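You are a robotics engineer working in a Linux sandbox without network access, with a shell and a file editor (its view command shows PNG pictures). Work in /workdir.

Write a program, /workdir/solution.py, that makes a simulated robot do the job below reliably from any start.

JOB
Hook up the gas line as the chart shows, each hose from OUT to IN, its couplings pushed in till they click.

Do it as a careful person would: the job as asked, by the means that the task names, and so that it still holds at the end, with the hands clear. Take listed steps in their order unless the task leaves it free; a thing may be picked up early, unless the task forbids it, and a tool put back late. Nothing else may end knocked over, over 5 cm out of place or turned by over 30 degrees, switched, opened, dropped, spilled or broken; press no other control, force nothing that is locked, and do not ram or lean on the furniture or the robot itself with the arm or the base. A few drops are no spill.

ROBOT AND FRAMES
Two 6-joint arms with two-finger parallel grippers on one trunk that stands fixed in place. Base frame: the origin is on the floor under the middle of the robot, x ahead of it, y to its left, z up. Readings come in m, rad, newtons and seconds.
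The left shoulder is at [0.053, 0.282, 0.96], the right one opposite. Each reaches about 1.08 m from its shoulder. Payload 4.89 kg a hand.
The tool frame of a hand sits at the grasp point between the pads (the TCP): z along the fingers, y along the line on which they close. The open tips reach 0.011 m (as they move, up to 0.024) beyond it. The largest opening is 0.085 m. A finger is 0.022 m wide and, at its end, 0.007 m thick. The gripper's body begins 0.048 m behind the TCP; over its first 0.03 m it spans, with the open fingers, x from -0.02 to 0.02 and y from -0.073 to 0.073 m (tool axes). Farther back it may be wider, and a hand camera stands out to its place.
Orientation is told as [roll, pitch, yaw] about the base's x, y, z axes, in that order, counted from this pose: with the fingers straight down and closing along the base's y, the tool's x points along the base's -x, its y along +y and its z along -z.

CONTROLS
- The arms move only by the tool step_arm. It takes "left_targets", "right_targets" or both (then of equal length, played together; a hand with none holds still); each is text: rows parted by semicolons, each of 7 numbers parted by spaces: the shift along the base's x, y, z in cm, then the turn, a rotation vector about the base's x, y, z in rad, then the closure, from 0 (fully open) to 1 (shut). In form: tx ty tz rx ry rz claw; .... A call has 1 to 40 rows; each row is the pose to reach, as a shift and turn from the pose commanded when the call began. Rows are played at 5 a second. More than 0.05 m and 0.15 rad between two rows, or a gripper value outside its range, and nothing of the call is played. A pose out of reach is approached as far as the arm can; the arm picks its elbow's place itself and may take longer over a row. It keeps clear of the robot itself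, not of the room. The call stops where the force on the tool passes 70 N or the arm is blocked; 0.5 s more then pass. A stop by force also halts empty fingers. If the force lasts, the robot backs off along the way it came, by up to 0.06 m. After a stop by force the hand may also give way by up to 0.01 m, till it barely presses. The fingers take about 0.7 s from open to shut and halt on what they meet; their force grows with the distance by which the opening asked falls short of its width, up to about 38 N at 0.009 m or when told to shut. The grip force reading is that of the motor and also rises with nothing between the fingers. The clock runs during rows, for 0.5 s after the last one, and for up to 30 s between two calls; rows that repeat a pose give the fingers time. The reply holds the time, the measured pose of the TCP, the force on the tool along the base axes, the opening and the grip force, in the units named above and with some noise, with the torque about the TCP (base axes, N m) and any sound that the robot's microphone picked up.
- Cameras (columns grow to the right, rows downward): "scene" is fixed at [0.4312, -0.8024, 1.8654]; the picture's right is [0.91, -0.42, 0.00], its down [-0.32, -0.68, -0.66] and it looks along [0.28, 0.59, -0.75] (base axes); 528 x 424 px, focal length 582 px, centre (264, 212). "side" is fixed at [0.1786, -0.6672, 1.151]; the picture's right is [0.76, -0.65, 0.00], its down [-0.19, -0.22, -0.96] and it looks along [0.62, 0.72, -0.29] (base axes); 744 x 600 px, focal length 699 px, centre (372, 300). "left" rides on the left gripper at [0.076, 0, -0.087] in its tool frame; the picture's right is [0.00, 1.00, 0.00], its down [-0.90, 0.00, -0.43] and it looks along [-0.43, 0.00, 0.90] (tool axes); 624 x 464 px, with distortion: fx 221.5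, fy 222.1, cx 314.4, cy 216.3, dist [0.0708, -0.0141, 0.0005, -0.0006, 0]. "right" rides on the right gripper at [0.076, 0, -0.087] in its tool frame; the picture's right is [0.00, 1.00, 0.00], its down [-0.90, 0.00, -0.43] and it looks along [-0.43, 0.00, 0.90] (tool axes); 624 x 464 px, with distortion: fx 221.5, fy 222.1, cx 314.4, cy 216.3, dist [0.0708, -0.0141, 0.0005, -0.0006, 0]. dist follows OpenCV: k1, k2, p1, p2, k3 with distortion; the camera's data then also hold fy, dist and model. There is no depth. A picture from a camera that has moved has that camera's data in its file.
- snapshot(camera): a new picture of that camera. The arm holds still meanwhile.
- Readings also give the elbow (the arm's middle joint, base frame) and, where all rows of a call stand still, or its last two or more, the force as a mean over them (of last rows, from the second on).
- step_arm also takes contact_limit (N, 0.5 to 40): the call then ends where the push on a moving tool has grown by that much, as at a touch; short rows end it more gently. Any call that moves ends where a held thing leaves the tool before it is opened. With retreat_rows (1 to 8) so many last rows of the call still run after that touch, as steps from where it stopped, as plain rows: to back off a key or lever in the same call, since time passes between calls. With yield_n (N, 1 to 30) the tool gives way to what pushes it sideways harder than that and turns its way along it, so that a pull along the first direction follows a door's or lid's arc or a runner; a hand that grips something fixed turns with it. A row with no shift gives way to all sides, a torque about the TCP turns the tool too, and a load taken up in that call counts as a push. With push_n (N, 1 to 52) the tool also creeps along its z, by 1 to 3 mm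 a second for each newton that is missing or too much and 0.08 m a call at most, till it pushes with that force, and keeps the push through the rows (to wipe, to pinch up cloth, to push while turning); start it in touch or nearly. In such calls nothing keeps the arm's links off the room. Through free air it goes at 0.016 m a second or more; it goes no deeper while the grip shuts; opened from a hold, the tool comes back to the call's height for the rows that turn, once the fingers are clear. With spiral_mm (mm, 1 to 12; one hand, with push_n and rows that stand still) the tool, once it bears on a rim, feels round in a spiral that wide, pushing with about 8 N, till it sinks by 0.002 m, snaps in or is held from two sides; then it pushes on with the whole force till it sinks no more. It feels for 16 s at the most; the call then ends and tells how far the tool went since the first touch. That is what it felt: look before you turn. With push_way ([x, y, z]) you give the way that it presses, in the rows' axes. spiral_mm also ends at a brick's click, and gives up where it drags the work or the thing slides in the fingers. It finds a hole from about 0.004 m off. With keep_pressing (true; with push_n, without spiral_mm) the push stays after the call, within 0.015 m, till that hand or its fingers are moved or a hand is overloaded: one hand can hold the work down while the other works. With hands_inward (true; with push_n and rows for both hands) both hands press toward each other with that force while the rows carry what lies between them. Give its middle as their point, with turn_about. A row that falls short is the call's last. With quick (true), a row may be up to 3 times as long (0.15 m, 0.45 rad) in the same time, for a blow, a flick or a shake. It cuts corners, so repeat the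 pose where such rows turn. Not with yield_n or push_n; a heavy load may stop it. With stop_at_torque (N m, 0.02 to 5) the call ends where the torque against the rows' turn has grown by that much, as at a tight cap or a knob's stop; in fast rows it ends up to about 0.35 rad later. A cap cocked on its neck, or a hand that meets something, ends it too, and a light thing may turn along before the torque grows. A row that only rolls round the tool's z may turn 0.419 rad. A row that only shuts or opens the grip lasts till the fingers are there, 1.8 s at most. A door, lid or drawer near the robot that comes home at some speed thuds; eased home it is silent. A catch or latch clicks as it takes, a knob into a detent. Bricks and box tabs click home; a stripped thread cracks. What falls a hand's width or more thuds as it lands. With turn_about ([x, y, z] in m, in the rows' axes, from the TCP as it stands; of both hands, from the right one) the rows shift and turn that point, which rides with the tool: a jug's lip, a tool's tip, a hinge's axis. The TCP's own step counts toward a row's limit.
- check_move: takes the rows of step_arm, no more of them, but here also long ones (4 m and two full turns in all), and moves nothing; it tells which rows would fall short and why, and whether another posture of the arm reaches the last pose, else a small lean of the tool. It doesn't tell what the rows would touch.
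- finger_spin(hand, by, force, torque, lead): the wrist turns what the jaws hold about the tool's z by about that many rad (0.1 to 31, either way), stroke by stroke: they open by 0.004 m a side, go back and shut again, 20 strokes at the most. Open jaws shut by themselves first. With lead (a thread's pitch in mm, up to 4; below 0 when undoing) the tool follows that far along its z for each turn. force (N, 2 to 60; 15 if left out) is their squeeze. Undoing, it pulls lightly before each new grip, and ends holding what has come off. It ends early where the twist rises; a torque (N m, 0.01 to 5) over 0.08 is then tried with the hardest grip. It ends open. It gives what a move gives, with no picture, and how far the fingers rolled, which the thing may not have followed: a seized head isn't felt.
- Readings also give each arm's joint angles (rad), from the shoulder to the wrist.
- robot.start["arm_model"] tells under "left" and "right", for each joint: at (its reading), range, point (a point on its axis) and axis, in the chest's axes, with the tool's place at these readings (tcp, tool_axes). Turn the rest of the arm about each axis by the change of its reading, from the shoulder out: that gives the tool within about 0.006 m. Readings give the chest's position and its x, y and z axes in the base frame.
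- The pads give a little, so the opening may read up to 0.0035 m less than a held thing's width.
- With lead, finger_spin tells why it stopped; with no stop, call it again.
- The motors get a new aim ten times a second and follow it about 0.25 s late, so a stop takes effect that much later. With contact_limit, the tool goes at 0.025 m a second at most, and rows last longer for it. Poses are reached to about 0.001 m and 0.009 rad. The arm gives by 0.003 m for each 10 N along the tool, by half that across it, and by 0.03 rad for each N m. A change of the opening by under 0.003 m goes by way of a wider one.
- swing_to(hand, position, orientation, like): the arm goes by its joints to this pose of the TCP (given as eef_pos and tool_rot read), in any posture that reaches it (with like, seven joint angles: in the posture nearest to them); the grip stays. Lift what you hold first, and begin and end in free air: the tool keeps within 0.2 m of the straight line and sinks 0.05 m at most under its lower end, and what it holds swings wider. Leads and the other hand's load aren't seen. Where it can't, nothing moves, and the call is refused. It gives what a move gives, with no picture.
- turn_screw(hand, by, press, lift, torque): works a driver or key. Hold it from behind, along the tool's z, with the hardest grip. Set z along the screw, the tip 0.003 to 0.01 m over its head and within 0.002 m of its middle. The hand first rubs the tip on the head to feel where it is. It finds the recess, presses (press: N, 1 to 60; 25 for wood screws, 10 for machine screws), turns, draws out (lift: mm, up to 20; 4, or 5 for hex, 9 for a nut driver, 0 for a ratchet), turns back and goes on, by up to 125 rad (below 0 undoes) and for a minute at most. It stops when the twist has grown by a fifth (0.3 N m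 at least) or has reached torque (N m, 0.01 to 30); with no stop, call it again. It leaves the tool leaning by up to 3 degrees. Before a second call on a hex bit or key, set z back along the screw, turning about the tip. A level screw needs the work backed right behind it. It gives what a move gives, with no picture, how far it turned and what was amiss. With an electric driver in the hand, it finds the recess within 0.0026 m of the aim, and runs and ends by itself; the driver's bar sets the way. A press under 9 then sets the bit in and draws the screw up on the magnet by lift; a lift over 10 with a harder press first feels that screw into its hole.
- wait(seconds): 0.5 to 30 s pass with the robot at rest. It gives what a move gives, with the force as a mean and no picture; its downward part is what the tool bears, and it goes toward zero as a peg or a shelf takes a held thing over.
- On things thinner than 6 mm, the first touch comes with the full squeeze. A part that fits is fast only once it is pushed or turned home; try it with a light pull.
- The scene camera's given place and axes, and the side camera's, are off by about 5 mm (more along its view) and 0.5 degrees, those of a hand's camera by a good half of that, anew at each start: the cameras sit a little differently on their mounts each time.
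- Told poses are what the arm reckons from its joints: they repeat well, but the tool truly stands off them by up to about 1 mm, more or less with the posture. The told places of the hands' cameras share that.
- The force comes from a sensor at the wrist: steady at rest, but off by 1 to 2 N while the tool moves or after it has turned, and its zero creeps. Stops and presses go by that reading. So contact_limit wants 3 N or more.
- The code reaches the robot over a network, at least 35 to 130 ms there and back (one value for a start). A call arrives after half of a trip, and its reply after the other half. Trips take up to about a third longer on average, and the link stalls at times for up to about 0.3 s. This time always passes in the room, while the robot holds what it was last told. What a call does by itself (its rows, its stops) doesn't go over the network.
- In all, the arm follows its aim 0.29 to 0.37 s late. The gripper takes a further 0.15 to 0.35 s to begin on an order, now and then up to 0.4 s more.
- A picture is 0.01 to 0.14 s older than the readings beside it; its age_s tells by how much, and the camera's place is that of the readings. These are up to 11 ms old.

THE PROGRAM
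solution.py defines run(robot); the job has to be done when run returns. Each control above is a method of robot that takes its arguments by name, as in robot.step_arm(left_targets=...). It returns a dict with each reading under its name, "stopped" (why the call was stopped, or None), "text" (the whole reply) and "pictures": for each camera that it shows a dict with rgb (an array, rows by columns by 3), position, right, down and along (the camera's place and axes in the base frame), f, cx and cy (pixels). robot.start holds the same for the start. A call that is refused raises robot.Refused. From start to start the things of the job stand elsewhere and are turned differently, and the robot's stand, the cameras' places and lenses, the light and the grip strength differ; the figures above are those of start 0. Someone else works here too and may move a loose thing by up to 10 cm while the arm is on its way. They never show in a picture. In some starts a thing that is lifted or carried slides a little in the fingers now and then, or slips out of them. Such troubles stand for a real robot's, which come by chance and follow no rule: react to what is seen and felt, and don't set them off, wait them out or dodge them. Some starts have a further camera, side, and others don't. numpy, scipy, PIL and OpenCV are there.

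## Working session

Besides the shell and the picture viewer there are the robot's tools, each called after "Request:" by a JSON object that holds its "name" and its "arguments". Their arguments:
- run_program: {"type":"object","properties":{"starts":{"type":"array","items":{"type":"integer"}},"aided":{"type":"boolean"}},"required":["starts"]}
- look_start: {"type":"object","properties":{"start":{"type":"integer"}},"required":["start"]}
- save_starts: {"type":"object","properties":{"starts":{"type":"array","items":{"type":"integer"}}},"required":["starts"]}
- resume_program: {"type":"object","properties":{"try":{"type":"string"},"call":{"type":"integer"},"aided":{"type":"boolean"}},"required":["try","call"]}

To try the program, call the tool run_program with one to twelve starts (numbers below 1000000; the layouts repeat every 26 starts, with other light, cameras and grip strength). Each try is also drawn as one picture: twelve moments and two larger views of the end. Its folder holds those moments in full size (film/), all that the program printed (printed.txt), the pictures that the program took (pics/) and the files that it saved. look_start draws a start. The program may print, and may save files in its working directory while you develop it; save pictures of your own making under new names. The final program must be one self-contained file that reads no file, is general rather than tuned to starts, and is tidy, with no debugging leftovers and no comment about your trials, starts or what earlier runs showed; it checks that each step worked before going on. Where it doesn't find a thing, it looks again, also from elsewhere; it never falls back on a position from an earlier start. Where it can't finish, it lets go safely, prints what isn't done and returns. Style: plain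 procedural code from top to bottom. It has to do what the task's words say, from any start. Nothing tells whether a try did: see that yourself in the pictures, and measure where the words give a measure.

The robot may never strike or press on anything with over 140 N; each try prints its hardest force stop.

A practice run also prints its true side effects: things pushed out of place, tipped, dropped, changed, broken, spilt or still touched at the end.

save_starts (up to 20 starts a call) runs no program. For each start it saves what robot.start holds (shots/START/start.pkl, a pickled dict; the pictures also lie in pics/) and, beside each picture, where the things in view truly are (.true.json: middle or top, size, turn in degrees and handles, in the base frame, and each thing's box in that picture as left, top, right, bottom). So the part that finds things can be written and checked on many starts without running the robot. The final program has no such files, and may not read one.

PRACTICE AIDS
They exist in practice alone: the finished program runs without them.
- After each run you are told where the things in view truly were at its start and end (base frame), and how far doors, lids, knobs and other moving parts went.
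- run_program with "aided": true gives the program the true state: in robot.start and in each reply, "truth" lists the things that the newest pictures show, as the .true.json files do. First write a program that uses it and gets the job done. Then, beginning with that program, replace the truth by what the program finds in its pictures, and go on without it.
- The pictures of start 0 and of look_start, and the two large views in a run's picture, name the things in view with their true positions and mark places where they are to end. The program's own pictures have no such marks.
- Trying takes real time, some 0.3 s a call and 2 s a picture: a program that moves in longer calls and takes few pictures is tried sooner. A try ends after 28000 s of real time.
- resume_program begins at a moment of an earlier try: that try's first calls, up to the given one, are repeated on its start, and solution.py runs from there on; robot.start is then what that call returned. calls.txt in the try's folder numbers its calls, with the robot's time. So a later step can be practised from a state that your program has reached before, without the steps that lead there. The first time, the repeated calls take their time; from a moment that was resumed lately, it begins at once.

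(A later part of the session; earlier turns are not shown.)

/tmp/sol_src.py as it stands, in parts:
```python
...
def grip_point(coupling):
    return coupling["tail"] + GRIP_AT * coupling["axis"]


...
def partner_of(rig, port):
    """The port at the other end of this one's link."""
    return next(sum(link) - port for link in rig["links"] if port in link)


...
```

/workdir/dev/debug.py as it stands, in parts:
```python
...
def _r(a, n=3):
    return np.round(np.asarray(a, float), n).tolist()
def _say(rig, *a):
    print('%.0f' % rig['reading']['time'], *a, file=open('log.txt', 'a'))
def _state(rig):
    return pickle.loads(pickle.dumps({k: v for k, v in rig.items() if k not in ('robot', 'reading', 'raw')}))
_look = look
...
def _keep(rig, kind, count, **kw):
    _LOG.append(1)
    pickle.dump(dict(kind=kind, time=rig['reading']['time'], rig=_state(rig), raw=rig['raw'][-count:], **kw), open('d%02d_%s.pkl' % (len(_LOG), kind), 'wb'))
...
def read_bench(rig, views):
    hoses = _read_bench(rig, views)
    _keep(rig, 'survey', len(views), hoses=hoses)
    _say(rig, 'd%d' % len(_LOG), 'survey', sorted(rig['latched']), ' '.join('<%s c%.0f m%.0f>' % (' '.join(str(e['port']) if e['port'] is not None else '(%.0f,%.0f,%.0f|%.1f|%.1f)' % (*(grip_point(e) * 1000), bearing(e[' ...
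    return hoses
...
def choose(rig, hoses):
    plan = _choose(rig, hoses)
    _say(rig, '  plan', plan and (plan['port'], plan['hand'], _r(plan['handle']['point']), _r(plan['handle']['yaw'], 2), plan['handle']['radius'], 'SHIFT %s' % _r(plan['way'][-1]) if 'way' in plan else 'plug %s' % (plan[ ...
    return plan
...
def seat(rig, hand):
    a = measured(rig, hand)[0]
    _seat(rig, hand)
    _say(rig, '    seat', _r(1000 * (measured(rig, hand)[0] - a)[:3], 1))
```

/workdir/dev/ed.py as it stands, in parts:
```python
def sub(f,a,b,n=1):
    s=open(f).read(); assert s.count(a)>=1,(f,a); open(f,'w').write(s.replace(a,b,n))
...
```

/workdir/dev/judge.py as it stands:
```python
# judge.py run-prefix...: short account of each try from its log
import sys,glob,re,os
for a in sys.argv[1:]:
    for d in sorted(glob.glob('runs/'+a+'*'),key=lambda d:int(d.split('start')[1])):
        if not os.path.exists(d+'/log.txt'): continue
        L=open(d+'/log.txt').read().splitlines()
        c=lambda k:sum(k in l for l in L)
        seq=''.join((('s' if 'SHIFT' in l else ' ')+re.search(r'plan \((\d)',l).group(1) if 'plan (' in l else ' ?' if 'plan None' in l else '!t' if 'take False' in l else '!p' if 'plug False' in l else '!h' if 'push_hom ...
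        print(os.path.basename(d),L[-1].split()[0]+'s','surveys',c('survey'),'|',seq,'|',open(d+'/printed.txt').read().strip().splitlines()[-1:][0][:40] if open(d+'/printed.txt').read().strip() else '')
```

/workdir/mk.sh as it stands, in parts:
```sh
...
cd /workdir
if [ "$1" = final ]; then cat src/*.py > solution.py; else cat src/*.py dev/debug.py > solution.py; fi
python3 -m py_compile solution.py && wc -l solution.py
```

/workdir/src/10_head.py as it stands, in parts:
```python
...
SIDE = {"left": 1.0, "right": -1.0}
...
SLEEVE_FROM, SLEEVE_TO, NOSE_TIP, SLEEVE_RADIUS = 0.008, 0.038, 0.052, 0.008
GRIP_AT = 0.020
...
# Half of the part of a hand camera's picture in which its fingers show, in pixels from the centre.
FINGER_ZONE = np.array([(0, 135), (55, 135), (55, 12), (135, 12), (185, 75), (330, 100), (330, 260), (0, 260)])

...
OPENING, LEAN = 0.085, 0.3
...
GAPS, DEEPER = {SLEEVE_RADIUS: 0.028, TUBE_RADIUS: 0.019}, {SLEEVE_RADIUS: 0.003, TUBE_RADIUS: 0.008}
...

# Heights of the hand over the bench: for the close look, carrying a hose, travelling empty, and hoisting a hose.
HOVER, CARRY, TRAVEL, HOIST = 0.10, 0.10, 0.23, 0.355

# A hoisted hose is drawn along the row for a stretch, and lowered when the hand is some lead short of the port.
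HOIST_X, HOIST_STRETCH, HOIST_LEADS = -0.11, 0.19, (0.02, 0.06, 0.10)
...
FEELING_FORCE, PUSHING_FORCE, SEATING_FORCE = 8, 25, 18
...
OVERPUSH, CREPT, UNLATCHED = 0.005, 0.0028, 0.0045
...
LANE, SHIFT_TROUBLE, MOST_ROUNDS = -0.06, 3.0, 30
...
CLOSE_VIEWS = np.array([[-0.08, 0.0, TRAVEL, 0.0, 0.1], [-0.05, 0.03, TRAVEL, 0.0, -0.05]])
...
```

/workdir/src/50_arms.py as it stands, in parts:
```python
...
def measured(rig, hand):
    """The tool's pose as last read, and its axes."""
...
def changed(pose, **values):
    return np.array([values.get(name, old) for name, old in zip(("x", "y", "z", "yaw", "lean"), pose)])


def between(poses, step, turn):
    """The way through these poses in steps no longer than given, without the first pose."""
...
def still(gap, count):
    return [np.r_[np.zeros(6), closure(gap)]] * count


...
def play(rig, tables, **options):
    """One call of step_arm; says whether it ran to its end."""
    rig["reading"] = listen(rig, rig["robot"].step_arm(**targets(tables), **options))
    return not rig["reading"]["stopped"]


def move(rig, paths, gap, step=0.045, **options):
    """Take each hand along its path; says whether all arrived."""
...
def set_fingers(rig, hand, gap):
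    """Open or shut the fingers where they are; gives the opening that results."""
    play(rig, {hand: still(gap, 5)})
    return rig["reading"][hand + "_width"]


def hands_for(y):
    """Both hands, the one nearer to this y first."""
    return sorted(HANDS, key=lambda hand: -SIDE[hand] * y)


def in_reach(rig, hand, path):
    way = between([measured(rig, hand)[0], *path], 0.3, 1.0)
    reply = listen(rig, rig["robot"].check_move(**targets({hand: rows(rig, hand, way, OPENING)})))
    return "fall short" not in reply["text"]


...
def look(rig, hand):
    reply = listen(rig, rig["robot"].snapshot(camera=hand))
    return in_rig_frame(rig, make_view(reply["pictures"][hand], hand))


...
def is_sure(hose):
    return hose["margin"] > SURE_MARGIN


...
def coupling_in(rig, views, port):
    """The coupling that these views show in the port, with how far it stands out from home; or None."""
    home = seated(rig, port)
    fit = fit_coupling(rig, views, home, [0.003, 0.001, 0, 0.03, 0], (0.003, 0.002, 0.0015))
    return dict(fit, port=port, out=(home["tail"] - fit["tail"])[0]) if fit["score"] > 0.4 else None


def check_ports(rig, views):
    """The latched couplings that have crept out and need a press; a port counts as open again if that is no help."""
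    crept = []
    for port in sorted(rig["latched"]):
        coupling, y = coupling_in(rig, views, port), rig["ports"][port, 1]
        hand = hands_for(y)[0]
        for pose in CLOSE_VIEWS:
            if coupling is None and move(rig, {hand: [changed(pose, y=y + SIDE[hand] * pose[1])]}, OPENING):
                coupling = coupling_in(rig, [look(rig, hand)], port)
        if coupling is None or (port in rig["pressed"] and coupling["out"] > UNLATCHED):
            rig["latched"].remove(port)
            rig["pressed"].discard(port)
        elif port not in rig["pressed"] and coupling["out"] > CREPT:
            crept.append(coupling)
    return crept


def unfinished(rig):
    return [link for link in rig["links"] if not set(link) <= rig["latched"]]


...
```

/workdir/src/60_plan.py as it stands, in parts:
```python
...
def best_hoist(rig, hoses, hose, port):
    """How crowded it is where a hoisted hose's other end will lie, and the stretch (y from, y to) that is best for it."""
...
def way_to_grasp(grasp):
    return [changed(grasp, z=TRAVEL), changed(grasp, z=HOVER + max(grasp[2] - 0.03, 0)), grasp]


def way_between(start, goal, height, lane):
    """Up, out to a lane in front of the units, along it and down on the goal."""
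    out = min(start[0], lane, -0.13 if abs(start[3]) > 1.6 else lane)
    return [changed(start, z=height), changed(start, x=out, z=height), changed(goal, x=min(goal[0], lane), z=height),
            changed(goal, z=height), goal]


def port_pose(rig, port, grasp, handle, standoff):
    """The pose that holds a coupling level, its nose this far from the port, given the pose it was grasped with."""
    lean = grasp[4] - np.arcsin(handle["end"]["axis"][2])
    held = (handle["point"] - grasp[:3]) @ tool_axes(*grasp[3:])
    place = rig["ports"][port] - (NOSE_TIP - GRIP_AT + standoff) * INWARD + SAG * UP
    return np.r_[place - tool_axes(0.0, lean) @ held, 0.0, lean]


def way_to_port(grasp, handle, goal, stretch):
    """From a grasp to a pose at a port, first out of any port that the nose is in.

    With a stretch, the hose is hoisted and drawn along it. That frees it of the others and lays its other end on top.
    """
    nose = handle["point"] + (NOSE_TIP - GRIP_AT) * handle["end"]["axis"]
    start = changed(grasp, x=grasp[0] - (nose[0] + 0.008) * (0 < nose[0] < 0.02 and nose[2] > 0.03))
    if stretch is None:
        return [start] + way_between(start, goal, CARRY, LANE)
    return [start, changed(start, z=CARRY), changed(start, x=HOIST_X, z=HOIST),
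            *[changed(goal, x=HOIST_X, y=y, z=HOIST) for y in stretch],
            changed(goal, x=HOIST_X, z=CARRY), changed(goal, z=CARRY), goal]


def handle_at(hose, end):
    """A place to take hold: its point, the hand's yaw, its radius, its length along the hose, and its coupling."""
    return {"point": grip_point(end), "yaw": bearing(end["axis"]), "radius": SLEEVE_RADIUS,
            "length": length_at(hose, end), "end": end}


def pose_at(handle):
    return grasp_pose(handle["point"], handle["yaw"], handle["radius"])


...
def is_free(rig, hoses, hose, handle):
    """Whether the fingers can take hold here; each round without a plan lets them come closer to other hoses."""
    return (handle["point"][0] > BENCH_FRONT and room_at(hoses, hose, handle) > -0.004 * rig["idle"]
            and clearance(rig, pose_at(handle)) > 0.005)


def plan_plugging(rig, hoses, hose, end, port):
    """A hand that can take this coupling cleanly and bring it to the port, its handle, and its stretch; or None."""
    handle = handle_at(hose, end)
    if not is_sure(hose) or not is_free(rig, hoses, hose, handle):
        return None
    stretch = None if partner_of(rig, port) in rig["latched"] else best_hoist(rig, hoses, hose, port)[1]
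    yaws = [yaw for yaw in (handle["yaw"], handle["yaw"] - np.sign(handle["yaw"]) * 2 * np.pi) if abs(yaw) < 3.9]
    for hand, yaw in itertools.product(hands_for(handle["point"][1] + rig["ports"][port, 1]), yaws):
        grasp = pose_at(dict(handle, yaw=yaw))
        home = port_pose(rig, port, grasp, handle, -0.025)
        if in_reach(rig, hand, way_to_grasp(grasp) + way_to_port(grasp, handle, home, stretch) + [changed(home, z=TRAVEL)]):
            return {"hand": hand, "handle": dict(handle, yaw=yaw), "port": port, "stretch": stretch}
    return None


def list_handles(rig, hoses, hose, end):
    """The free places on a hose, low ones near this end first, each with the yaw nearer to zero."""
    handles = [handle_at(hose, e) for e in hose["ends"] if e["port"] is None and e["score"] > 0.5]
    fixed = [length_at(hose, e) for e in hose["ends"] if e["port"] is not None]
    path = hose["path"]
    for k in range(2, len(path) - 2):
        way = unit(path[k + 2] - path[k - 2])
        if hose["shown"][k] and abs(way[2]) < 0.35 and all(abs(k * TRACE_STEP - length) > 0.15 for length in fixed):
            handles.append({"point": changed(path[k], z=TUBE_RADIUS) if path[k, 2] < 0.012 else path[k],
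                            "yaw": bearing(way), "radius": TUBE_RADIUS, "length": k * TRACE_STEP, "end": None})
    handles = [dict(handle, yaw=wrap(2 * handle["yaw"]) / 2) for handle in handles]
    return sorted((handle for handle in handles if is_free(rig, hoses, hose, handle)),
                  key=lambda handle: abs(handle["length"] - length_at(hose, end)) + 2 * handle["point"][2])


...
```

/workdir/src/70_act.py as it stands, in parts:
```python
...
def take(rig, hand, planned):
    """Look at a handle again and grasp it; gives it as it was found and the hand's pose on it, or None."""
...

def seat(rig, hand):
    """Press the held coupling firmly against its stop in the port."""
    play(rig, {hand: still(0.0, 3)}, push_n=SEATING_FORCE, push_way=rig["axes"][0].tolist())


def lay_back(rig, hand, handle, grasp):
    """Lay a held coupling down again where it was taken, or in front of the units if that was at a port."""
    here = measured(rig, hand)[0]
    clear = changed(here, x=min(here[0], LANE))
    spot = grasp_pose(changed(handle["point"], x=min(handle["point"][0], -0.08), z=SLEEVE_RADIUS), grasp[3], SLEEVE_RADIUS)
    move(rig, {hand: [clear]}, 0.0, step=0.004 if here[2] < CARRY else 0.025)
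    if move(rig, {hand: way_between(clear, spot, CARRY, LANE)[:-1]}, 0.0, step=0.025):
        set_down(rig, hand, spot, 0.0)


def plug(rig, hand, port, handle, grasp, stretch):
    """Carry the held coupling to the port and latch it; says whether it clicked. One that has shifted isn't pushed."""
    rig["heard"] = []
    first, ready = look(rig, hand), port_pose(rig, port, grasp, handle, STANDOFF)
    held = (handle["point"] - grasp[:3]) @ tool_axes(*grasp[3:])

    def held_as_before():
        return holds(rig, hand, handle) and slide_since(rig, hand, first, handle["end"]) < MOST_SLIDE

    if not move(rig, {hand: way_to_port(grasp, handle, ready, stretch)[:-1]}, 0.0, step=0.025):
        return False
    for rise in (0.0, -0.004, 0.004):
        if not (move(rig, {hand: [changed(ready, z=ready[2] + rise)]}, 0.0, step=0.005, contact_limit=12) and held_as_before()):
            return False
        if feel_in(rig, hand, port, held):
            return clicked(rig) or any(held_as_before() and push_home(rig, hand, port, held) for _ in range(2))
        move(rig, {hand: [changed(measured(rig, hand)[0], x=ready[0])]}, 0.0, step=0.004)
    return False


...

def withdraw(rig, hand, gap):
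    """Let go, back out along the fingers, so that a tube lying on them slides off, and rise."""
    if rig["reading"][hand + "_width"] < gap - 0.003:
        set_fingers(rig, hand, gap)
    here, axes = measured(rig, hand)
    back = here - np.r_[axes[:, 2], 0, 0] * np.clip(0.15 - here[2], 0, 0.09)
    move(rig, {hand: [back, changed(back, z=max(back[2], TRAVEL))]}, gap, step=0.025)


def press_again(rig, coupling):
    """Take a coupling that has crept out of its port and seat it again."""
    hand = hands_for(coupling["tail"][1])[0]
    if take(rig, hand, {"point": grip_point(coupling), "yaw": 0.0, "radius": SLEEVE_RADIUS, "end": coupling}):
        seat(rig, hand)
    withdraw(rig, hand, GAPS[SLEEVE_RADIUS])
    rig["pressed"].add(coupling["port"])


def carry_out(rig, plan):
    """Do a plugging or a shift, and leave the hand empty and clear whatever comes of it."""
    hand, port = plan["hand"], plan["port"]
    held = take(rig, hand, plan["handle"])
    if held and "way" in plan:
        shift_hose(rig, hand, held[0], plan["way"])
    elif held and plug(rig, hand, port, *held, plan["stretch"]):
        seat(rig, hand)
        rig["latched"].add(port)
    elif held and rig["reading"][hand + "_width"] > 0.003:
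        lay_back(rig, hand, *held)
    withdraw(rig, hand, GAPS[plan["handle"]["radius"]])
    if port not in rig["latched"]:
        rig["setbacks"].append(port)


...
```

View /workdir/v/a.png

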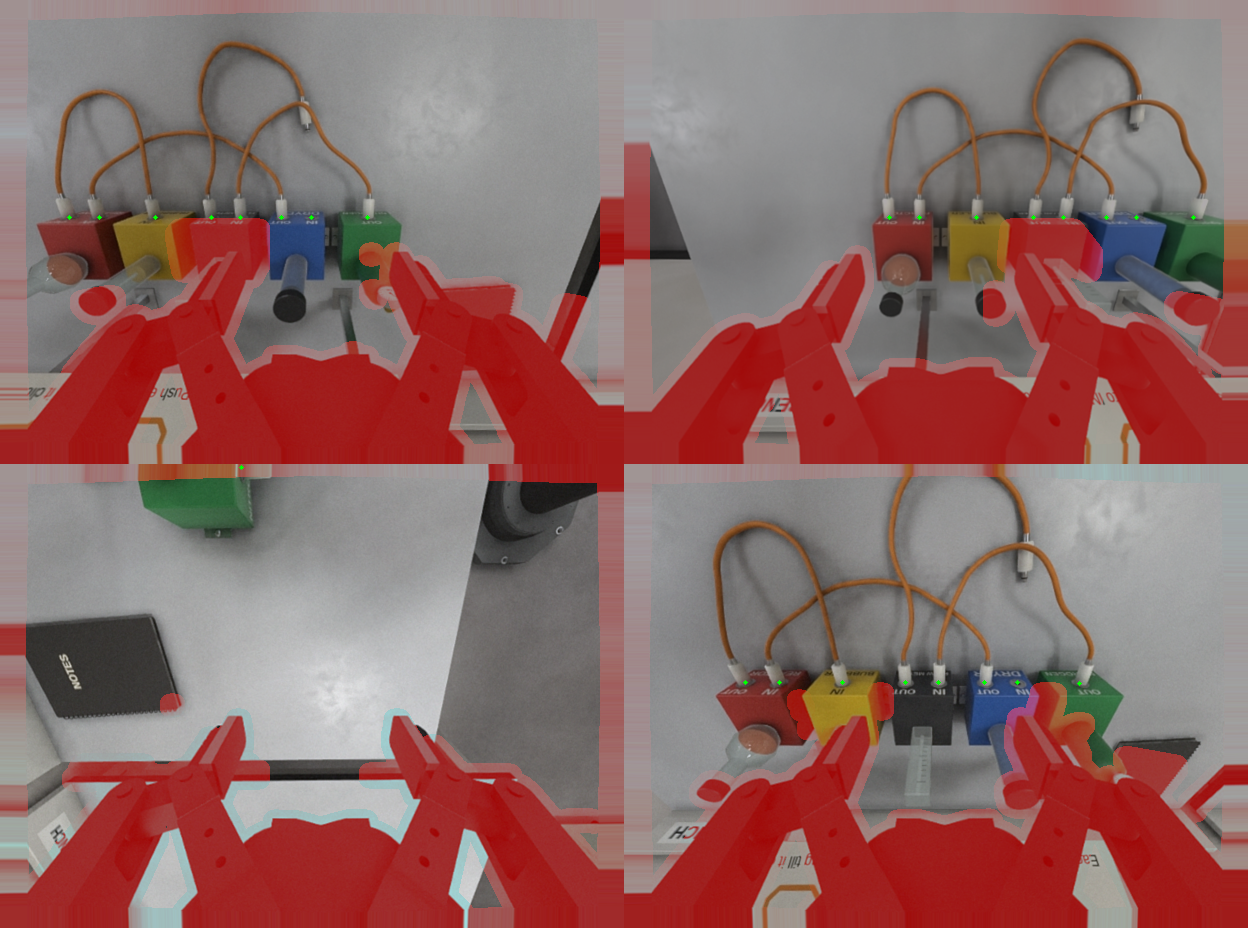

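```bash
cd /workdir; cat > /tmp/e.py <<'EOF'
exec(open('dev/ed.py').read())
sub('src/10_head.py','(55, 12), (135, 12)','(55, 21), (135, 21)')
sub('src/10_head.py','''# Heights of the hand over the bench: for the close look, carrying a hose, travelling empty, and hoisting a hose.
HOVER, CARRY, TRAVEL, HOIST = 0.10, 0.10, 0.23, 0.355
''','''# Heights of the hand over the bench: for the close look, carrying a hose, travelling empty, hoisting a hose so that
# its other end trails, and lifting it clear of the bench.
HOVER, CARRY, TRAVEL, HOIST, CLEAR = 0.10, 0.10, 0.23, 0.355, 0.53
''')
between('src/50_arms.py','def check_ports(','def unfinished(','''def inspect_port(rig, port):
    """The coupling in the port as one hand sees it from close by, or None; the hand then goes back."""
    y = rig["ports"][port, 1]
    hand = hands_for(y)[0]
    start, coupling = measured(rig, hand)[0], None
    for pose in CLOSE_VIEWS:
        if coupling is None and move(rig, {hand: [changed(pose, y=y + SIDE[hand] * pose[1])]}, OPENING):
            coupling = coupling_in(rig, [look(rig, hand)], port)
    move(rig, {hand: [start]}, OPENING)
    return coupling


def check_ports(rig, views):
    """The latched couplings that have crept out and need a press; a port counts as open again if that is no help."""
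    crept = []
    for port in sorted(rig["latched"]):
        coupling = coupling_in(rig, views, port) or inspect_port(rig, port)
        if coupling is None or (port in rig["pressed"] and coupling["out"] > UNLATCHED):
            rig["latched"].remove(port)
            rig["pressed"].discard(port)
        elif port not in rig["pressed"] and coupling["out"] > CREPT:
            crept.append(coupling)
    return crept


''')
between('src/70_act.py','def withdraw(','def carry_out(','''def withdraw(rig, hand, gap):
    """Let go and rise straight up."""
    if rig["reading"][hand + "_width"] < gap - 0.003:
        set_fingers(rig, hand, gap)
    here = measured(rig, hand)[0]
    move(rig, {hand: [changed(here, z=max(here[2], TRAVEL))]}, gap, step=0.035)


def press_again(rig, coupling):
    """Take a coupling that has crept out of its port and seat it again; the next survey tells whether that helped."""
    hand, port = hands_for(coupling["tail"][1])[0], coupling["port"]
    rig["latched"].remove(port)
    if take(rig, hand, {"point": grip_point(coupling), "yaw": 0.0, "radius": SLEEVE_RADIUS, "end": coupling}):
        seat(rig, hand)
    rig["latched"].add(port)
    rig["pressed"].add(port)
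    withdraw(rig, hand, GAPS[SLEEVE_RADIUS])


''')
between('src/70_act.py','def seat(','def lay_back(','''def seat(rig, hand):
    """Press the held coupling firmly against its stop in the port, then ease off."""
    play(rig, {hand: still(0.0, 3)}, push_n=SEATING_FORCE, push_way=rig["axes"][0].tolist())
    here = measured(rig, hand)[0]
    move(rig, {hand: [changed(here, x=here[0] - 0.8 * OVERPUSH)]}, 0.0)


''')
between('src/60_plan.py','def way_to_port(','def handle_at(','''def way_to_port(grasp, handle, goal, hoist):
    """From a grasp to a pose at a port, first out of any port that the nose is in.

    With a hoist (top, y from, y to), the hose is lifted and drawn along that stretch. That frees it of the others and
    lays its other end on top.
    """
    nose = handle["point"] + (NOSE_TIP - GRIP_AT) * handle["end"]["axis"]
    start = changed(grasp, x=grasp[0] - (nose[0] + 0.008) * (0 < nose[0] < 0.02 and nose[2] > 0.03))
    if hoist is None:
        return [start] + way_between(start, goal, CARRY, LANE)
    top, y_from, y_to = hoist
    return [start, changed(start, z=CARRY), changed(start, x=HOIST_X, z=top),
            *[changed(goal, x=HOIST_X, y=y, z=z) for y, z in ((y_from, top), (y_from, HOIST), (y_to, HOIST))],
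            changed(goal, x=HOIST_X, z=CARRY), changed(goal, z=CARRY), goal]


''')
between('src/60_plan.py','def plan_plugging(','def list_handles(','''def crossings(hose, other):
    """At how many places two tubes lie across each other."""
    near = np.linalg.norm(hose["path"][:, None, :2] - other["path"][:, :2], axis=2).min(1) < 0.0075
    return np.count_nonzero(np.diff(np.r_[0, near]) > 0)


def list_hoists(rig, hoses, hose, port):
    """The ways to hoist a hose for this plugging, best first. One that may be linked with another is lifted clear."""
    if partner_of(rig, port) in rig["latched"]:
        return [None]
    linked = any(crossings(hose, other) > 1 for other in hoses if other is not hose)
    return [(top, *best_hoist(rig, hoses, hose, port)[1]) for top in ([CLEAR, HOIST] if linked else [HOIST])]


def plan_plugging(rig, hoses, hose, end, port):
    """A hand that can take this coupling cleanly and bring it to the port, its handle, and its hoist; or None."""
    handle = handle_at(hose, end)
    if not is_sure(hose) or not is_free(rig, hoses, hose, handle):
        return None
    hands = hands_for(handle["point"][1] + rig["ports"][port, 1])
    yaws = [yaw for yaw in (handle["yaw"], handle["yaw"] - np.sign(handle["yaw"]) * 2 * np.pi) if abs(yaw) < 3.9]
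    for hoist, hand, yaw in itertools.product(list_hoists(rig, hoses, hose, port), hands, yaws):
        grasp = pose_at(dict(handle, yaw=yaw))
        home = port_pose(rig, port, grasp, handle, -0.025)
        way = way_to_grasp(grasp) + way_to_port(grasp, handle, home, hoist) + [changed(home, z=TRAVEL)]
        if in_reach(rig, hand, way):
            return {"hand": hand, "handle": dict(handle, yaw=yaw), "port": port, "hoist": hoist}
    return None


''')
s=open('src/70_act.py').read().replace('grasp, stretch)','grasp, hoist)').replace('ready, stretch)','ready, hoist)').replace('plan["stretch"]','plan["hoist"]'); open('src/70_act.py','w').write(s)
sub('dev/debug.py',"(plan['stretch'] and round(float(plan['stretch'][1] - rig['ports'][plan['port'], 1]), 2))","(plan['hoist'] and 'HIGH ' * (plan['hoist'][0] > 0.4) + '%.2f' % (plan['hoist'][2] - rig['ports'][plan['port'], 1]))")
sub('dev/debug.py',"    _say(rig, '    seat', _r(1000 * (measured(rig, hand)[0] - a)[:3], 1))","    _say(rig, '    seat', _r(1000 * (measured(rig, hand)[0] - a)[:3], 1), _r(rig['reading'][hand + '_wrist_force'], 1))")
sub('dev/debug.py',"    _keep(rig, 'survey', len(views), hoses=hoses)","    rig['raw'] = rig['bench_raw']\n    _keep(rig, 'survey', len(views), hoses=hoses)")
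sub('dev/debug.py',"if k not in ('robot', 'reading', 'raw')","if k not in ('robot', 'reading', 'raw', 'bench_raw')")
open('dev/debug.py','a').write('''
_look_from = look_from
def look_from(rig, *a, **k):
    views = _look_from(rig, *a, **k)
    rig['bench_raw'] = rig['raw'][-len(views):]
    return views
''')
sub('dev/judge.py',"('s' if 'SHIFT' in l else ' ')+","('s' if 'SHIFT' in l else ' H' if 'HIGH' in l else ' ')+")
EOF
python3 /tmp/e.py; ./mk.sh; grep -n stretch src/*.py | cut -c1-170
cat > /tmp/c.py <<'EOF'
exec(open('dev/load.py').read())
for d in sorted(glob.glob('runs/02[23]*')+glob.glob('runs/016*'),key=lambda d:int(d.split('start')[1])%26):
    D=pickle.load(open(sorted(glob.glob(d+'/d*_survey.pkl'))[0],'rb')); H=D['hoses']
    print(int(d.split('start')[1])%26,[crossings(a,b) for a,b in itertools.permutations(H,2) if crossings(a,b)],end='; ')
EOF
python3 /tmp/c.py
```

```text
1415 solution.py
src/10_head.py:57:# A hoisted hose is drawn along the row for a stretch, and lowered when the hand is some lead short of the port.
src/60_plan.py:93:    """How crowded it is where a hoisted hose's other end will lie, and the stretch (y from, y to) that is best for it."""
src/60_plan.py:142:    With a hoist (top, y from, y to), the hose is lifted and drawn along that stretch. That frees it of the others and
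0 []; 1 [np.int64(1), np.int64(1)]; 1 [np.int64(1), np.int64(1)]; 2 []; 3 []; 3 []; 5 [np.int64(2), np.int64(2)]; 5 [np.int64(2), np.int64(2)]; 5 [np.int64(2), np.int64(2)]; 5 [np.int64(2), np.int64(2)]; 5 [np.int64(2), np.int64(2)]; 7 [np.int64(1), np.int64(1), np.int64(1), np.int64(1)]; 7 [np.int64(1), np.int64(1), np.int64(1), np.int64(1)]; 8 []; 10 []; 11 []; 12 []; 13 []; 15 []; 16 []; 16 []; 17 []; 17 []; 18 [np.int64(2), np.int64(2)]; 18 [np.int64(2), np.int64(2)]; 19 []; 19 []; 20 []; 21 [np.int64(2), np.int64(2)]; 21 [np.int64(2), np.int64(2)]; 22 []; 22 []; 23 [np.int64(1), np.int64(1)]; 24 [np.int64(1), np.int64(1)]; 24 []; 25 [np.int64(1), np.int64(1)]; 
```

Request:
{"name": "run_program", "arguments": {"starts": [109,161,187,213,239,265,70,96,122,73,99,151]}}

```text
start 109: the program ran to its end; ended at 539 s after 274 calls; force stops 0; side effects: none; picture: runs/026_start109/film.png
truly, at the start (base frame, m): amber hose middle [0.738, 0.302, 0.731]; hose coupling middle [0.818, 0.395, 0.733], turned -64.0 degrees; hose coupling middle [0.864, 0.312, 0.733], turned -65.0 degrees; amber hose middle [0.685, 0.208, 0.731]; hose coupling middle [0.784, 0.133, 0.733], turned -150.0 degrees; hose coupling middle [0.702, 0.083, 0.733], turned -151.0 degrees; amber hose middle [0.828, -0.396, 0.729]; hose coupling middle [0.936, -0.333, 0.733], turned -83.0 degrees; hose coupling middle [0.949, -0.428, 0.733], turned -83.0 degrees; amber hose middle [0.685, -0.12, 0.729]; hose coupling middle [0.633, -0.006, 0.733], turned 2.0 degrees; hose coupling middle [0.729, -0.003, 0.733], turned 2.0 degrees
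truly, at the end (base frame, m): amber hose middle [0.751, 0.126, 0.754]; hose coupling middle [0.857, 0.024, 0.767], turned 90.0 degrees; hose coupling middle [0.857, 0.23, 0.767], turned 90.0 degrees; amber hose middle [0.747, 0.056, 0.747]; hose coupling middle [0.857, 0.139, 0.767], turned -89.0 degrees; hose coupling middle [0.857, -0.024, 0.767], turned -90.0 degrees; amber hose middle [0.745, -0.185, 0.747]; hose coupling middle [0.857, -0.115, 0.767], turned -90.0 degrees; hose coupling middle [0.857, -0.254, 0.767], turned -90.0 degrees; amber hose middle [0.772, -0.057, 0.751]; hose coupling middle [0.857, 0.091, 0.767], turned -90.0 degrees; hose coupling middle [0.857, -0.206, 0.767], turned -90.0 degrees; notebook middle [1.13, 0.47, 0.731], turned -86.0 degrees
The gas line is hooked up as the chart shows.

start 161: the program ran to its end; ended at 582 s after 295 calls; force stops 0; side effects: none; picture: runs/026_start161/film.png
truly, at the start (base frame, m): amber hose middle [0.738, 0.302, 0.731]; hose coupling middle [0.818, 0.395, 0.733], turned -64.0 degrees; hose coupling middle [0.864, 0.312, 0.733], turned -65.0 degrees; amber hose middle [0.685, 0.208, 0.731]; hose coupling middle [0.784, 0.133, 0.733], turned -150.0 degrees; hose coupling middle [0.702, 0.083, 0.733], turned -151.0 degrees; amber hose middle [0.828, -0.396, 0.729]; hose coupling middle [0.936, -0.333, 0.733], turned -83.0 degrees; hose coupling middle [0.949, -0.428, 0.733], turned -83.0 degrees; amber hose middle [0.685, -0.12, 0.729]; hose coupling middle [0.633, -0.006, 0.733], turned 2.0 degrees; hose coupling middle [0.729, -0.003, 0.733], turned 2.0 degrees
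truly, at the end (base frame, m): amber hose middle [0.751, 0.127, 0.754]; hose coupling middle [0.857, 0.024, 0.767], turned 90.0 degrees; hose coupling middle [0.857, 0.23, 0.767], turned 90.0 degrees; amber hose middle [0.747, 0.056, 0.747]; hose coupling middle [0.857, 0.139, 0.767], turned -90.0 degrees; hose coupling middle [0.857, -0.024, 0.767], turned -90.0 degrees; amber hose middle [0.745, -0.185, 0.748]; hose coupling middle [0.857, -0.115, 0.767], turned -90.0 degrees; hose coupling middle [0.857, -0.254, 0.767], turned -90.0 degrees; amber hose middle [0.772, -0.057, 0.751]; hose coupling middle [0.857, 0.091, 0.767], turned -89.0 degrees; hose coupling middle [0.857, -0.206, 0.767], turned -90.0 degrees; notebook middle [1.13, 0.47, 0.731], turned -86.0 degrees
The gas line is hooked up as the chart shows.

start 187: the program ran to its end; ended at 509 s after 245 calls; force stops 0; side effects: none; picture: runs/026_start187/film.png
truly, at the start (base frame, m): amber hose middle [0.738, 0.302, 0.731]; hose coupling middle [0.818, 0.395, 0.733], turned -64.0 degrees; hose coupling middle [0.864, 0.312, 0.733], turned -65.0 degrees; amber hose middle [0.685, 0.208, 0.731]; hose coupling middle [0.784, 0.133, 0.733], turned -150.0 degrees; hose coupling middle [0.702, 0.083, 0.733], turned -151.0 degrees; amber hose middle [0.828, -0.396, 0.729]; hose coupling middle [0.936, -0.333, 0.733], turned -83.0 degrees; hose coupling middle [0.949, -0.428, 0.733], turned -83.0 degrees; amber hose middle [0.685, -0.12, 0.729]; hose coupling middle [0.633, -0.006, 0.733], turned 2.0 degrees; hose coupling middle [0.729, -0.003, 0.733], turned 2.0 degrees
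truly, at the end (base frame, m): amber hose middle [0.751, 0.127, 0.755]; hose coupling middle [0.857, 0.024, 0.767], turned 90.0 degrees; hose coupling middle [0.857, 0.23, 0.767], turned 90.0 degrees; amber hose middle [0.747, 0.058, 0.747]; hose coupling middle [0.857, 0.139, 0.767], turned -91.0 degrees; hose coupling middle [0.857, -0.024, 0.767], turned -90.0 degrees; amber hose middle [0.745, -0.185, 0.748]; hose coupling middle [0.857, -0.115, 0.767], turned -90.0 degrees; hose coupling middle [0.857, -0.254, 0.767], turned -90.0 degrees; amber hose middle [0.772, -0.057, 0.751]; hose coupling middle [0.857, 0.091, 0.767], turned -90.0 degrees; hose coupling middle [0.857, -0.206, 0.767], turned -91.0 degrees; notebook middle [1.13, 0.47, 0.731], turned -86.0 degrees
The gas line is hooked up as the chart shows.

start 213: the program ran to its end; ended at 1215 s after 727 calls; force stops 0; side effects: none; picture: runs/026_start213/film.png
truly, at the start (base frame, m): amber hose middle [0.738, 0.302, 0.731]; hose coupling middle [0.818, 0.395, 0.733], turned -64.0 degrees; hose coupling middle [0.864, 0.312, 0.733], turned -65.0 degrees; amber hose middle [0.685, 0.208, 0.731]; hose coupling middle [0.784, 0.133, 0.733], turned -150.0 degrees; hose coupling middle [0.702, 0.083, 0.733], turned -151.0 degrees; amber hose middle [0.828, -0.396, 0.729]; hose coupling middle [0.936, -0.333, 0.733], turned -83.0 degrees; hose coupling middle [0.949, -0.428, 0.733], turned -83.0 degrees; amber hose middle [0.685, -0.12, 0.729]; hose coupling middle [0.633, -0.006, 0.733], turned 2.0 degrees; hose coupling middle [0.729, -0.003, 0.733], turned 2.0 degrees
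truly, at the end (base frame, m): amber hose middle [0.744, 0.085, 0.752]; hose coupling middle [0.857, 0.024, 0.767], turned 90.0 degrees; hose coupling middle [0.857, 0.139, 0.767], turned 90.0 degrees; amber hose middle [0.718, -0.026, 0.75]; hose coupling middle [0.706, 0.157, 0.733], turned -6.0 degrees; hose coupling middle [0.85, -0.139, 0.743], turned -108.0 degrees; amber hose middle [0.745, -0.185, 0.746]; hose coupling middle [0.857, -0.115, 0.766], turned -90.0 degrees; hose coupling middle [0.857, -0.254, 0.767], turned -90.0 degrees; amber hose middle [0.772, -0.057, 0.75]; hose coupling middle [0.857, 0.091, 0.767], turned -90.0 degrees; hose coupling middle [0.857, -0.206, 0.767], turned -91.0 degrees
Not done: the hose from port 1 (OUT) to port 4 (IN), counted from the left.
Not done: the hose from port 5 (OUT) to port 2 (IN), counted from the left.

start 239: the program ran to its end; ended at 574 s after 299 calls; force stops 0; side effects: none; picture: runs/026_start239/film.png
truly, at the start (base frame, m): amber hose middle [0.738, 0.302, 0.731]; hose coupling middle [0.818, 0.395, 0.733], turned -64.0 degrees; hose coupling middle [0.864, 0.312, 0.733], turned -65.0 degrees; amber hose middle [0.685, 0.208, 0.731]; hose coupling middle [0.784, 0.133, 0.733], turned -150.0 degrees; hose coupling middle [0.702, 0.083, 0.733], turned -151.0 degrees; amber hose middle [0.828, -0.396, 0.729]; hose coupling middle [0.936, -0.333, 0.733], turned -83.0 degrees; hose coupling middle [0.949, -0.428, 0.733], turned -83.0 degrees; amber hose middle [0.685, -0.12, 0.729]; hose coupling middle [0.633, -0.006, 0.733], turned 2.0 degrees; hose coupling middle [0.729, -0.003, 0.733], turned 2.0 degrees
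truly, at the end (base frame, m): amber hose middle [0.751, 0.126, 0.754]; hose coupling middle [0.857, 0.024, 0.767], turned 90.0 degrees; hose coupling middle [0.857, 0.23, 0.767], turned 90.0 degrees; amber hose middle [0.747, 0.056, 0.747]; hose coupling middle [0.857, 0.139, 0.767], turned -90.0 degrees; hose coupling middle [0.857, -0.024, 0.767], turned -90.0 degrees; amber hose middle [0.745, -0.185, 0.748]; hose coupling middle [0.857, -0.115, 0.768], turned -90.0 degrees; hose coupling middle [0.857, -0.254, 0.767], turned -90.0 degrees; amber hose middle [0.772, -0.057, 0.751]; hose coupling middle [0.857, 0.091, 0.767], turned -89.0 degrees; hose coupling middle [0.857, -0.206, 0.767], turned -90.0 degrees; notebook middle [1.13, 0.47, 0.731], turned -86.0 degrees
The gas line is hooked up as the chart shows.

start 265: the program ran to its end; ended at 497 s after 245 calls; force stops 0; side effects: none; picture: runs/026_start265/film.png
truly, at the start (base frame, m): amber hose middle [0.738, 0.302, 0.731]; hose coupling middle [0.818, 0.395, 0.733], turned -64.0 degrees; hose coupling middle [0.864, 0.312, 0.733], turned -65.0 degrees; amber hose middle [0.685, 0.208, 0.731]; hose coupling middle [0.784, 0.133, 0.733], turned -150.0 degrees; hose coupling middle [0.702, 0.083, 0.733], turned -151.0 degrees; amber hose middle [0.828, -0.396, 0.729]; hose coupling middle [0.936, -0.333, 0.733], turned -83.0 degrees; hose coupling middle [0.949, -0.428, 0.733], turned -83.0 degrees; amber hose middle [0.685, -0.12, 0.729]; hose coupling middle [0.633, -0.006, 0.733], turned 2.0 degrees; hose coupling middle [0.729, -0.003, 0.733], turned 2.0 degrees
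truly, at the end (base frame, m): amber hose middle [0.751, 0.127, 0.755]; hose coupling middle [0.857, 0.024, 0.767], turned 90.0 degrees; hose coupling middle [0.857, 0.23, 0.767], turned 90.0 degrees; amber hose middle [0.747, 0.056, 0.747]; hose coupling middle [0.857, 0.139, 0.767], turned -89.0 degrees; hose coupling middle [0.857, -0.024, 0.767], turned -89.0 degrees; amber hose middle [0.745, -0.185, 0.748]; hose coupling middle [0.857, -0.254, 0.767], turned -90.0 degrees; amber hose middle [0.772, -0.057, 0.751]; hose coupling middle [0.857, 0.091, 0.767], turned -89.0 degrees; hose coupling middle [0.857, -0.206, 0.767], turned -91.0 degrees; notebook middle [1.13, 0.47, 0.731], turned -86.0 degrees
The gas line is hooked up as the chart shows.

start 70: the program ran to its end; ended at 493 s after 246 calls; force stops 0; side effects: none; picture: runs/026_start70/film.png
truly, at the start (base frame, m): amber hose middle [0.819, 0.352, 0.732]; hose coupling middle [0.907, 0.44, 0.733], turned -66.0 degrees; hose coupling middle [0.945, 0.353, 0.733], turned -70.0 degrees; amber hose middle [0.809, 0.264, 0.729]; hose coupling middle [0.838, 0.143, 0.733], turned 171.0 degrees; hose coupling middle [0.743, 0.158, 0.733], turned 172.0 degrees; amber hose middle [0.766, -0.348, 0.729]; hose coupling middle [0.89, -0.325, 0.733], turned -102.0 degrees; hose coupling middle [0.869, -0.419, 0.733], turned -102.0 degrees; amber hose middle [0.776, -0.089, 0.729]; hose coupling middle [0.69, 0.002, 0.733], turned 21.0 degrees; hose coupling middle [0.78, 0.036, 0.733], turned 21.0 degrees
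truly, at the end (base frame, m): amber hose middle [0.751, 0.126, 0.751]; hose coupling middle [0.857, 0.23, 0.767], turned -90.0 degrees; hose coupling middle [0.857, 0.024, 0.767], turned -90.0 degrees; amber hose middle [0.747, 0.057, 0.747]; hose coupling middle [0.857, 0.139, 0.767], turned -90.0 degrees; hose coupling middle [0.857, -0.024, 0.767], turned -90.0 degrees; amber hose middle [0.745, -0.185, 0.748]; hose coupling middle [0.857, -0.115, 0.767], turned -90.0 degrees; hose coupling middle [0.857, -0.254, 0.767], turned -90.0 degrees; amber hose middle [0.772, -0.057, 0.75]; hose coupling middle [0.857, 0.091, 0.767], turned -90.0 degrees; hose coupling middle [0.857, -0.206, 0.767], turned -91.0 degrees; notebook middle [1.13, 0.47, 0.731], turned -86.0 degrees
The gas line is hooked up as the chart shows.

start 96: the program ran to its end; ended at 617 s after 305 calls; force stops 0; side effects: none; picture: runs/026_start96/film.png
truly, at the start (base frame, m): amber hose middle [0.819, 0.352, 0.732]; hose coupling middle [0.907, 0.44, 0.733], turned -66.0 degrees; hose coupling middle [0.945, 0.353, 0.733], turned -70.0 degrees; amber hose middle [0.809, 0.264, 0.729]; hose coupling middle [0.838, 0.143, 0.733], turned 171.0 degrees; hose coupling middle [0.743, 0.158, 0.733], turned 172.0 degrees; amber hose middle [0.766, -0.348, 0.729]; hose coupling middle [0.89, -0.325, 0.733], turned -102.0 degrees; hose coupling middle [0.869, -0.419, 0.733], turned -102.0 degrees; amber hose middle [0.776, -0.089, 0.729]; hose coupling middle [0.69, 0.002, 0.733], turned 21.0 degrees; hose coupling middle [0.78, 0.036, 0.733], turned 21.0 degrees
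truly, at the end (base frame, m): amber hose middle [0.751, 0.127, 0.75]; hose coupling middle [0.857, 0.23, 0.767], turned -90.0 degrees; hose coupling middle [0.857, 0.024, 0.767], turned -90.0 degrees; amber hose middle [0.747, 0.058, 0.746]; hose coupling middle [0.857, 0.139, 0.767], turned -90.0 degrees; hose coupling middle [0.857, -0.024, 0.767], turned -90.0 degrees; amber hose middle [0.745, -0.185, 0.747]; hose coupling middle [0.857, -0.115, 0.767], turned -90.0 degrees; hose coupling middle [0.857, -0.254, 0.767], turned -90.0 degrees; amber hose middle [0.772, -0.058, 0.75]; hose coupling middle [0.857, 0.091, 0.767], turned -89.0 degrees; hose coupling middle [0.857, -0.206, 0.767], turned -90.0 degrees; notebook middle [1.13, 0.47, 0.731], turned -86.0 degrees
The gas line is hooked up as the chart shows.

start 122: the program ran to its end; ended at 479 s after 250 calls; force stops 0; side effects: none; picture: runs/026_start122/film.png
truly, at the start (base frame, m): amber hose middle [0.819, 0.352, 0.732]; hose coupling middle [0.907, 0.44, 0.733], turned -66.0 degrees; hose coupling middle [0.945, 0.353, 0.733], turned -70.0 degrees; amber hose middle [0.809, 0.264, 0.729]; hose coupling middle [0.838, 0.143, 0.733], turned 171.0 degrees; hose coupling middle [0.743, 0.158, 0.733], turned 172.0 degrees; amber hose middle [0.766, -0.348, 0.729]; hose coupling middle [0.89, -0.325, 0.733], turned -102.0 degrees; hose coupling middle [0.869, -0.419, 0.733], turned -102.0 degrees; amber hose middle [0.776, -0.089, 0.729]; hose coupling middle [0.69, 0.002, 0.733], turned 21.0 degrees; hose coupling middle [0.78, 0.036, 0.733], turned 21.0 degrees
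truly, at the end (base frame, m): amber hose middle [0.751, 0.126, 0.751]; hose coupling middle [0.857, 0.23, 0.767], turned -90.0 degrees; hose coupling middle [0.857, 0.024, 0.767], turned -90.0 degrees; amber hose middle [0.747, 0.057, 0.747]; hose coupling middle [0.857, 0.139, 0.767], turned -90.0 degrees; hose coupling middle [0.857, -0.024, 0.767], turned -90.0 degrees; amber hose middle [0.745, -0.185, 0.747]; hose coupling middle [0.857, -0.115, 0.767], turned -90.0 degrees; hose coupling middle [0.857, -0.254, 0.767], turned -90.0 degrees; amber hose middle [0.772, -0.057, 0.75]; hose coupling middle [0.857, 0.091, 0.767], turned -90.0 degrees; hose coupling middle [0.857, -0.206, 0.767], turned -90.0 degrees; notebook middle [1.13, 0.47, 0.731], turned -86.0 degrees
The gas line is hooked up as the chart shows.

start 73: the program ran to its end; ended at 485 s after 253 calls; force stops 0; side effects: none; picture: runs/026_start73/film.png
truly, at the start (base frame, m): amber hose middle [0.674, 0.291, 0.729]; hose coupling middle [0.74, 0.398, 0.733], turned -54.0 degrees; hose coupling middle [0.796, 0.32, 0.733], turned -54.0 degrees; amber hose middle [0.753, 0.252, 0.735]; hose coupling middle [0.806, 0.134, 0.733], turned 175.0 degrees; hose coupling middle [0.711, 0.142, 0.733], turned 175.0 degrees; amber hose middle [0.863, -0.408, 0.729]; hose coupling middle [0.973, -0.349, 0.733], turned -85.0 degrees; hose coupling middle [0.982, -0.445, 0.733], turned -85.0 degrees; amber hose middle [0.636, -0.063, 0.729]; hose coupling middle [0.647, 0.062, 0.733], turned -28.0 degrees; hose coupling middle [0.732, 0.017, 0.733], turned -28.0 degrees
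truly, at the end (base frame, m): amber hose middle [0.751, 0.126, 0.75]; hose coupling middle [0.857, 0.23, 0.767], turned -90.0 degrees; hose coupling middle [0.857, 0.024, 0.767], turned -90.0 degrees; amber hose middle [0.748, 0.048, 0.746]; hose coupling middle [0.857, 0.139, 0.767], turned -90.0 degrees; hose coupling middle [0.857, -0.024, 0.767], turned -90.0 degrees; amber hose middle [0.745, -0.183, 0.748]; hose coupling middle [0.857, -0.115, 0.767], turned -90.0 degrees; hose coupling middle [0.857, -0.254, 0.767], turned -90.0 degrees; amber hose middle [0.772, -0.057, 0.75]; hose coupling middle [0.857, 0.091, 0.767], turned -90.0 degrees; hose coupling middle [0.857, -0.206, 0.767], turned -91.0 degrees; notebook middle [1.13, 0.47, 0.731], turned -86.0 degrees
The gas line is hooked up as the chart shows.

start 99: the program ran to its end; ended at 721 s after 361 calls; force stops 0; side effects: none; picture: runs/026_start99/film.png
truly, at the start (base frame, m): amber hose middle [0.674, 0.291, 0.729]; hose coupling middle [0.74, 0.398, 0.733], turned -54.0 degrees; hose coupling middle [0.796, 0.32, 0.733], turned -54.0 degrees; amber hose middle [0.753, 0.252, 0.735]; hose coupling middle [0.806, 0.134, 0.733], turned 175.0 degrees; hose coupling middle [0.711, 0.142, 0.733], turned 175.0 degrees; amber hose middle [0.863, -0.408, 0.729]; hose coupling middle [0.973, -0.349, 0.733], turned -85.0 degrees; hose coupling middle [0.982, -0.445, 0.733], turned -85.0 degrees; amber hose middle [0.636, -0.063, 0.729]; hose coupling middle [0.647, 0.062, 0.733], turned -28.0 degrees; hose coupling middle [0.732, 0.017, 0.733], turned -28.0 degrees
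truly, at the end (base frame, m): amber hose middle [0.751, 0.127, 0.749]; hose coupling middle [0.857, 0.23, 0.767], turned -90.0 degrees; hose coupling middle [0.857, 0.024, 0.767], turned -90.0 degrees; amber hose middle [0.748, 0.047, 0.746]; hose coupling middle [0.857, 0.139, 0.767], turned -90.0 degrees; hose coupling middle [0.857, -0.024, 0.767], turned -90.0 degrees; amber hose middle [0.745, -0.185, 0.747]; hose coupling middle [0.857, -0.115, 0.767], turned -90.0 degrees; hose coupling middle [0.857, -0.254, 0.767], turned -90.0 degrees; amber hose middle [0.772, -0.057, 0.749]; hose coupling middle [0.857, 0.091, 0.767], turned -89.0 degrees; hose coupling middle [0.857, -0.206, 0.767], turned -90.0 degrees; notebook middle [1.13, 0.47, 0.731], turned -86.0 degrees
The gas line is hooked up as the chart shows.

start 151: the program ran to its end; ended at 572 s after 291 calls; force stops 0; side effects: none; picture: runs/026_start151/film.png
truly, at the start (base frame, m): amber hose middle [0.674, 0.291, 0.729]; hose coupling middle [0.74, 0.398, 0.733], turned -54.0 degrees; hose coupling middle [0.796, 0.32, 0.733], turned -54.0 degrees; amber hose middle [0.753, 0.252, 0.735]; hose coupling middle [0.806, 0.134, 0.733], turned 175.0 degrees; hose coupling middle [0.711, 0.142, 0.733], turned 175.0 degrees; amber hose middle [0.863, -0.408, 0.729]; hose coupling middle [0.973, -0.349, 0.733], turned -85.0 degrees; hose coupling middle [0.982, -0.445, 0.733], turned -85.0 degrees; amber hose middle [0.636, -0.063, 0.729]; hose coupling middle [0.647, 0.062, 0.733], turned -28.0 degrees; hose coupling middle [0.732, 0.017, 0.733], turned -28.0 degrees
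truly, at the end (base frame, m): amber hose middle [0.751, 0.126, 0.751]; hose coupling middle [0.857, 0.23, 0.767], turned -90.0 degrees; hose coupling middle [0.857, 0.024, 0.767], turned -89.0 degrees; amber hose middle [0.748, 0.047, 0.746]; hose coupling middle [0.857, 0.139, 0.767], turned -90.0 degrees; hose coupling middle [0.857, -0.024, 0.767], turned -90.0 degrees; amber hose middle [0.745, -0.184, 0.747]; hose coupling middle [0.857, -0.115, 0.767], turned -90.0 degrees; hose coupling middle [0.857, -0.254, 0.767], turned -90.0 degrees; amber hose middle [0.772, -0.057, 0.75]; hose coupling middle [0.857, 0.091, 0.767], turned -89.0 degrees; hose coupling middle [0.857, -0.206, 0.767], turned -91.0 degrees; notebook middle [1.13, 0.47, 0.731], turned -86.0 degrees
The gas line is hooked up as the chart shows.
```

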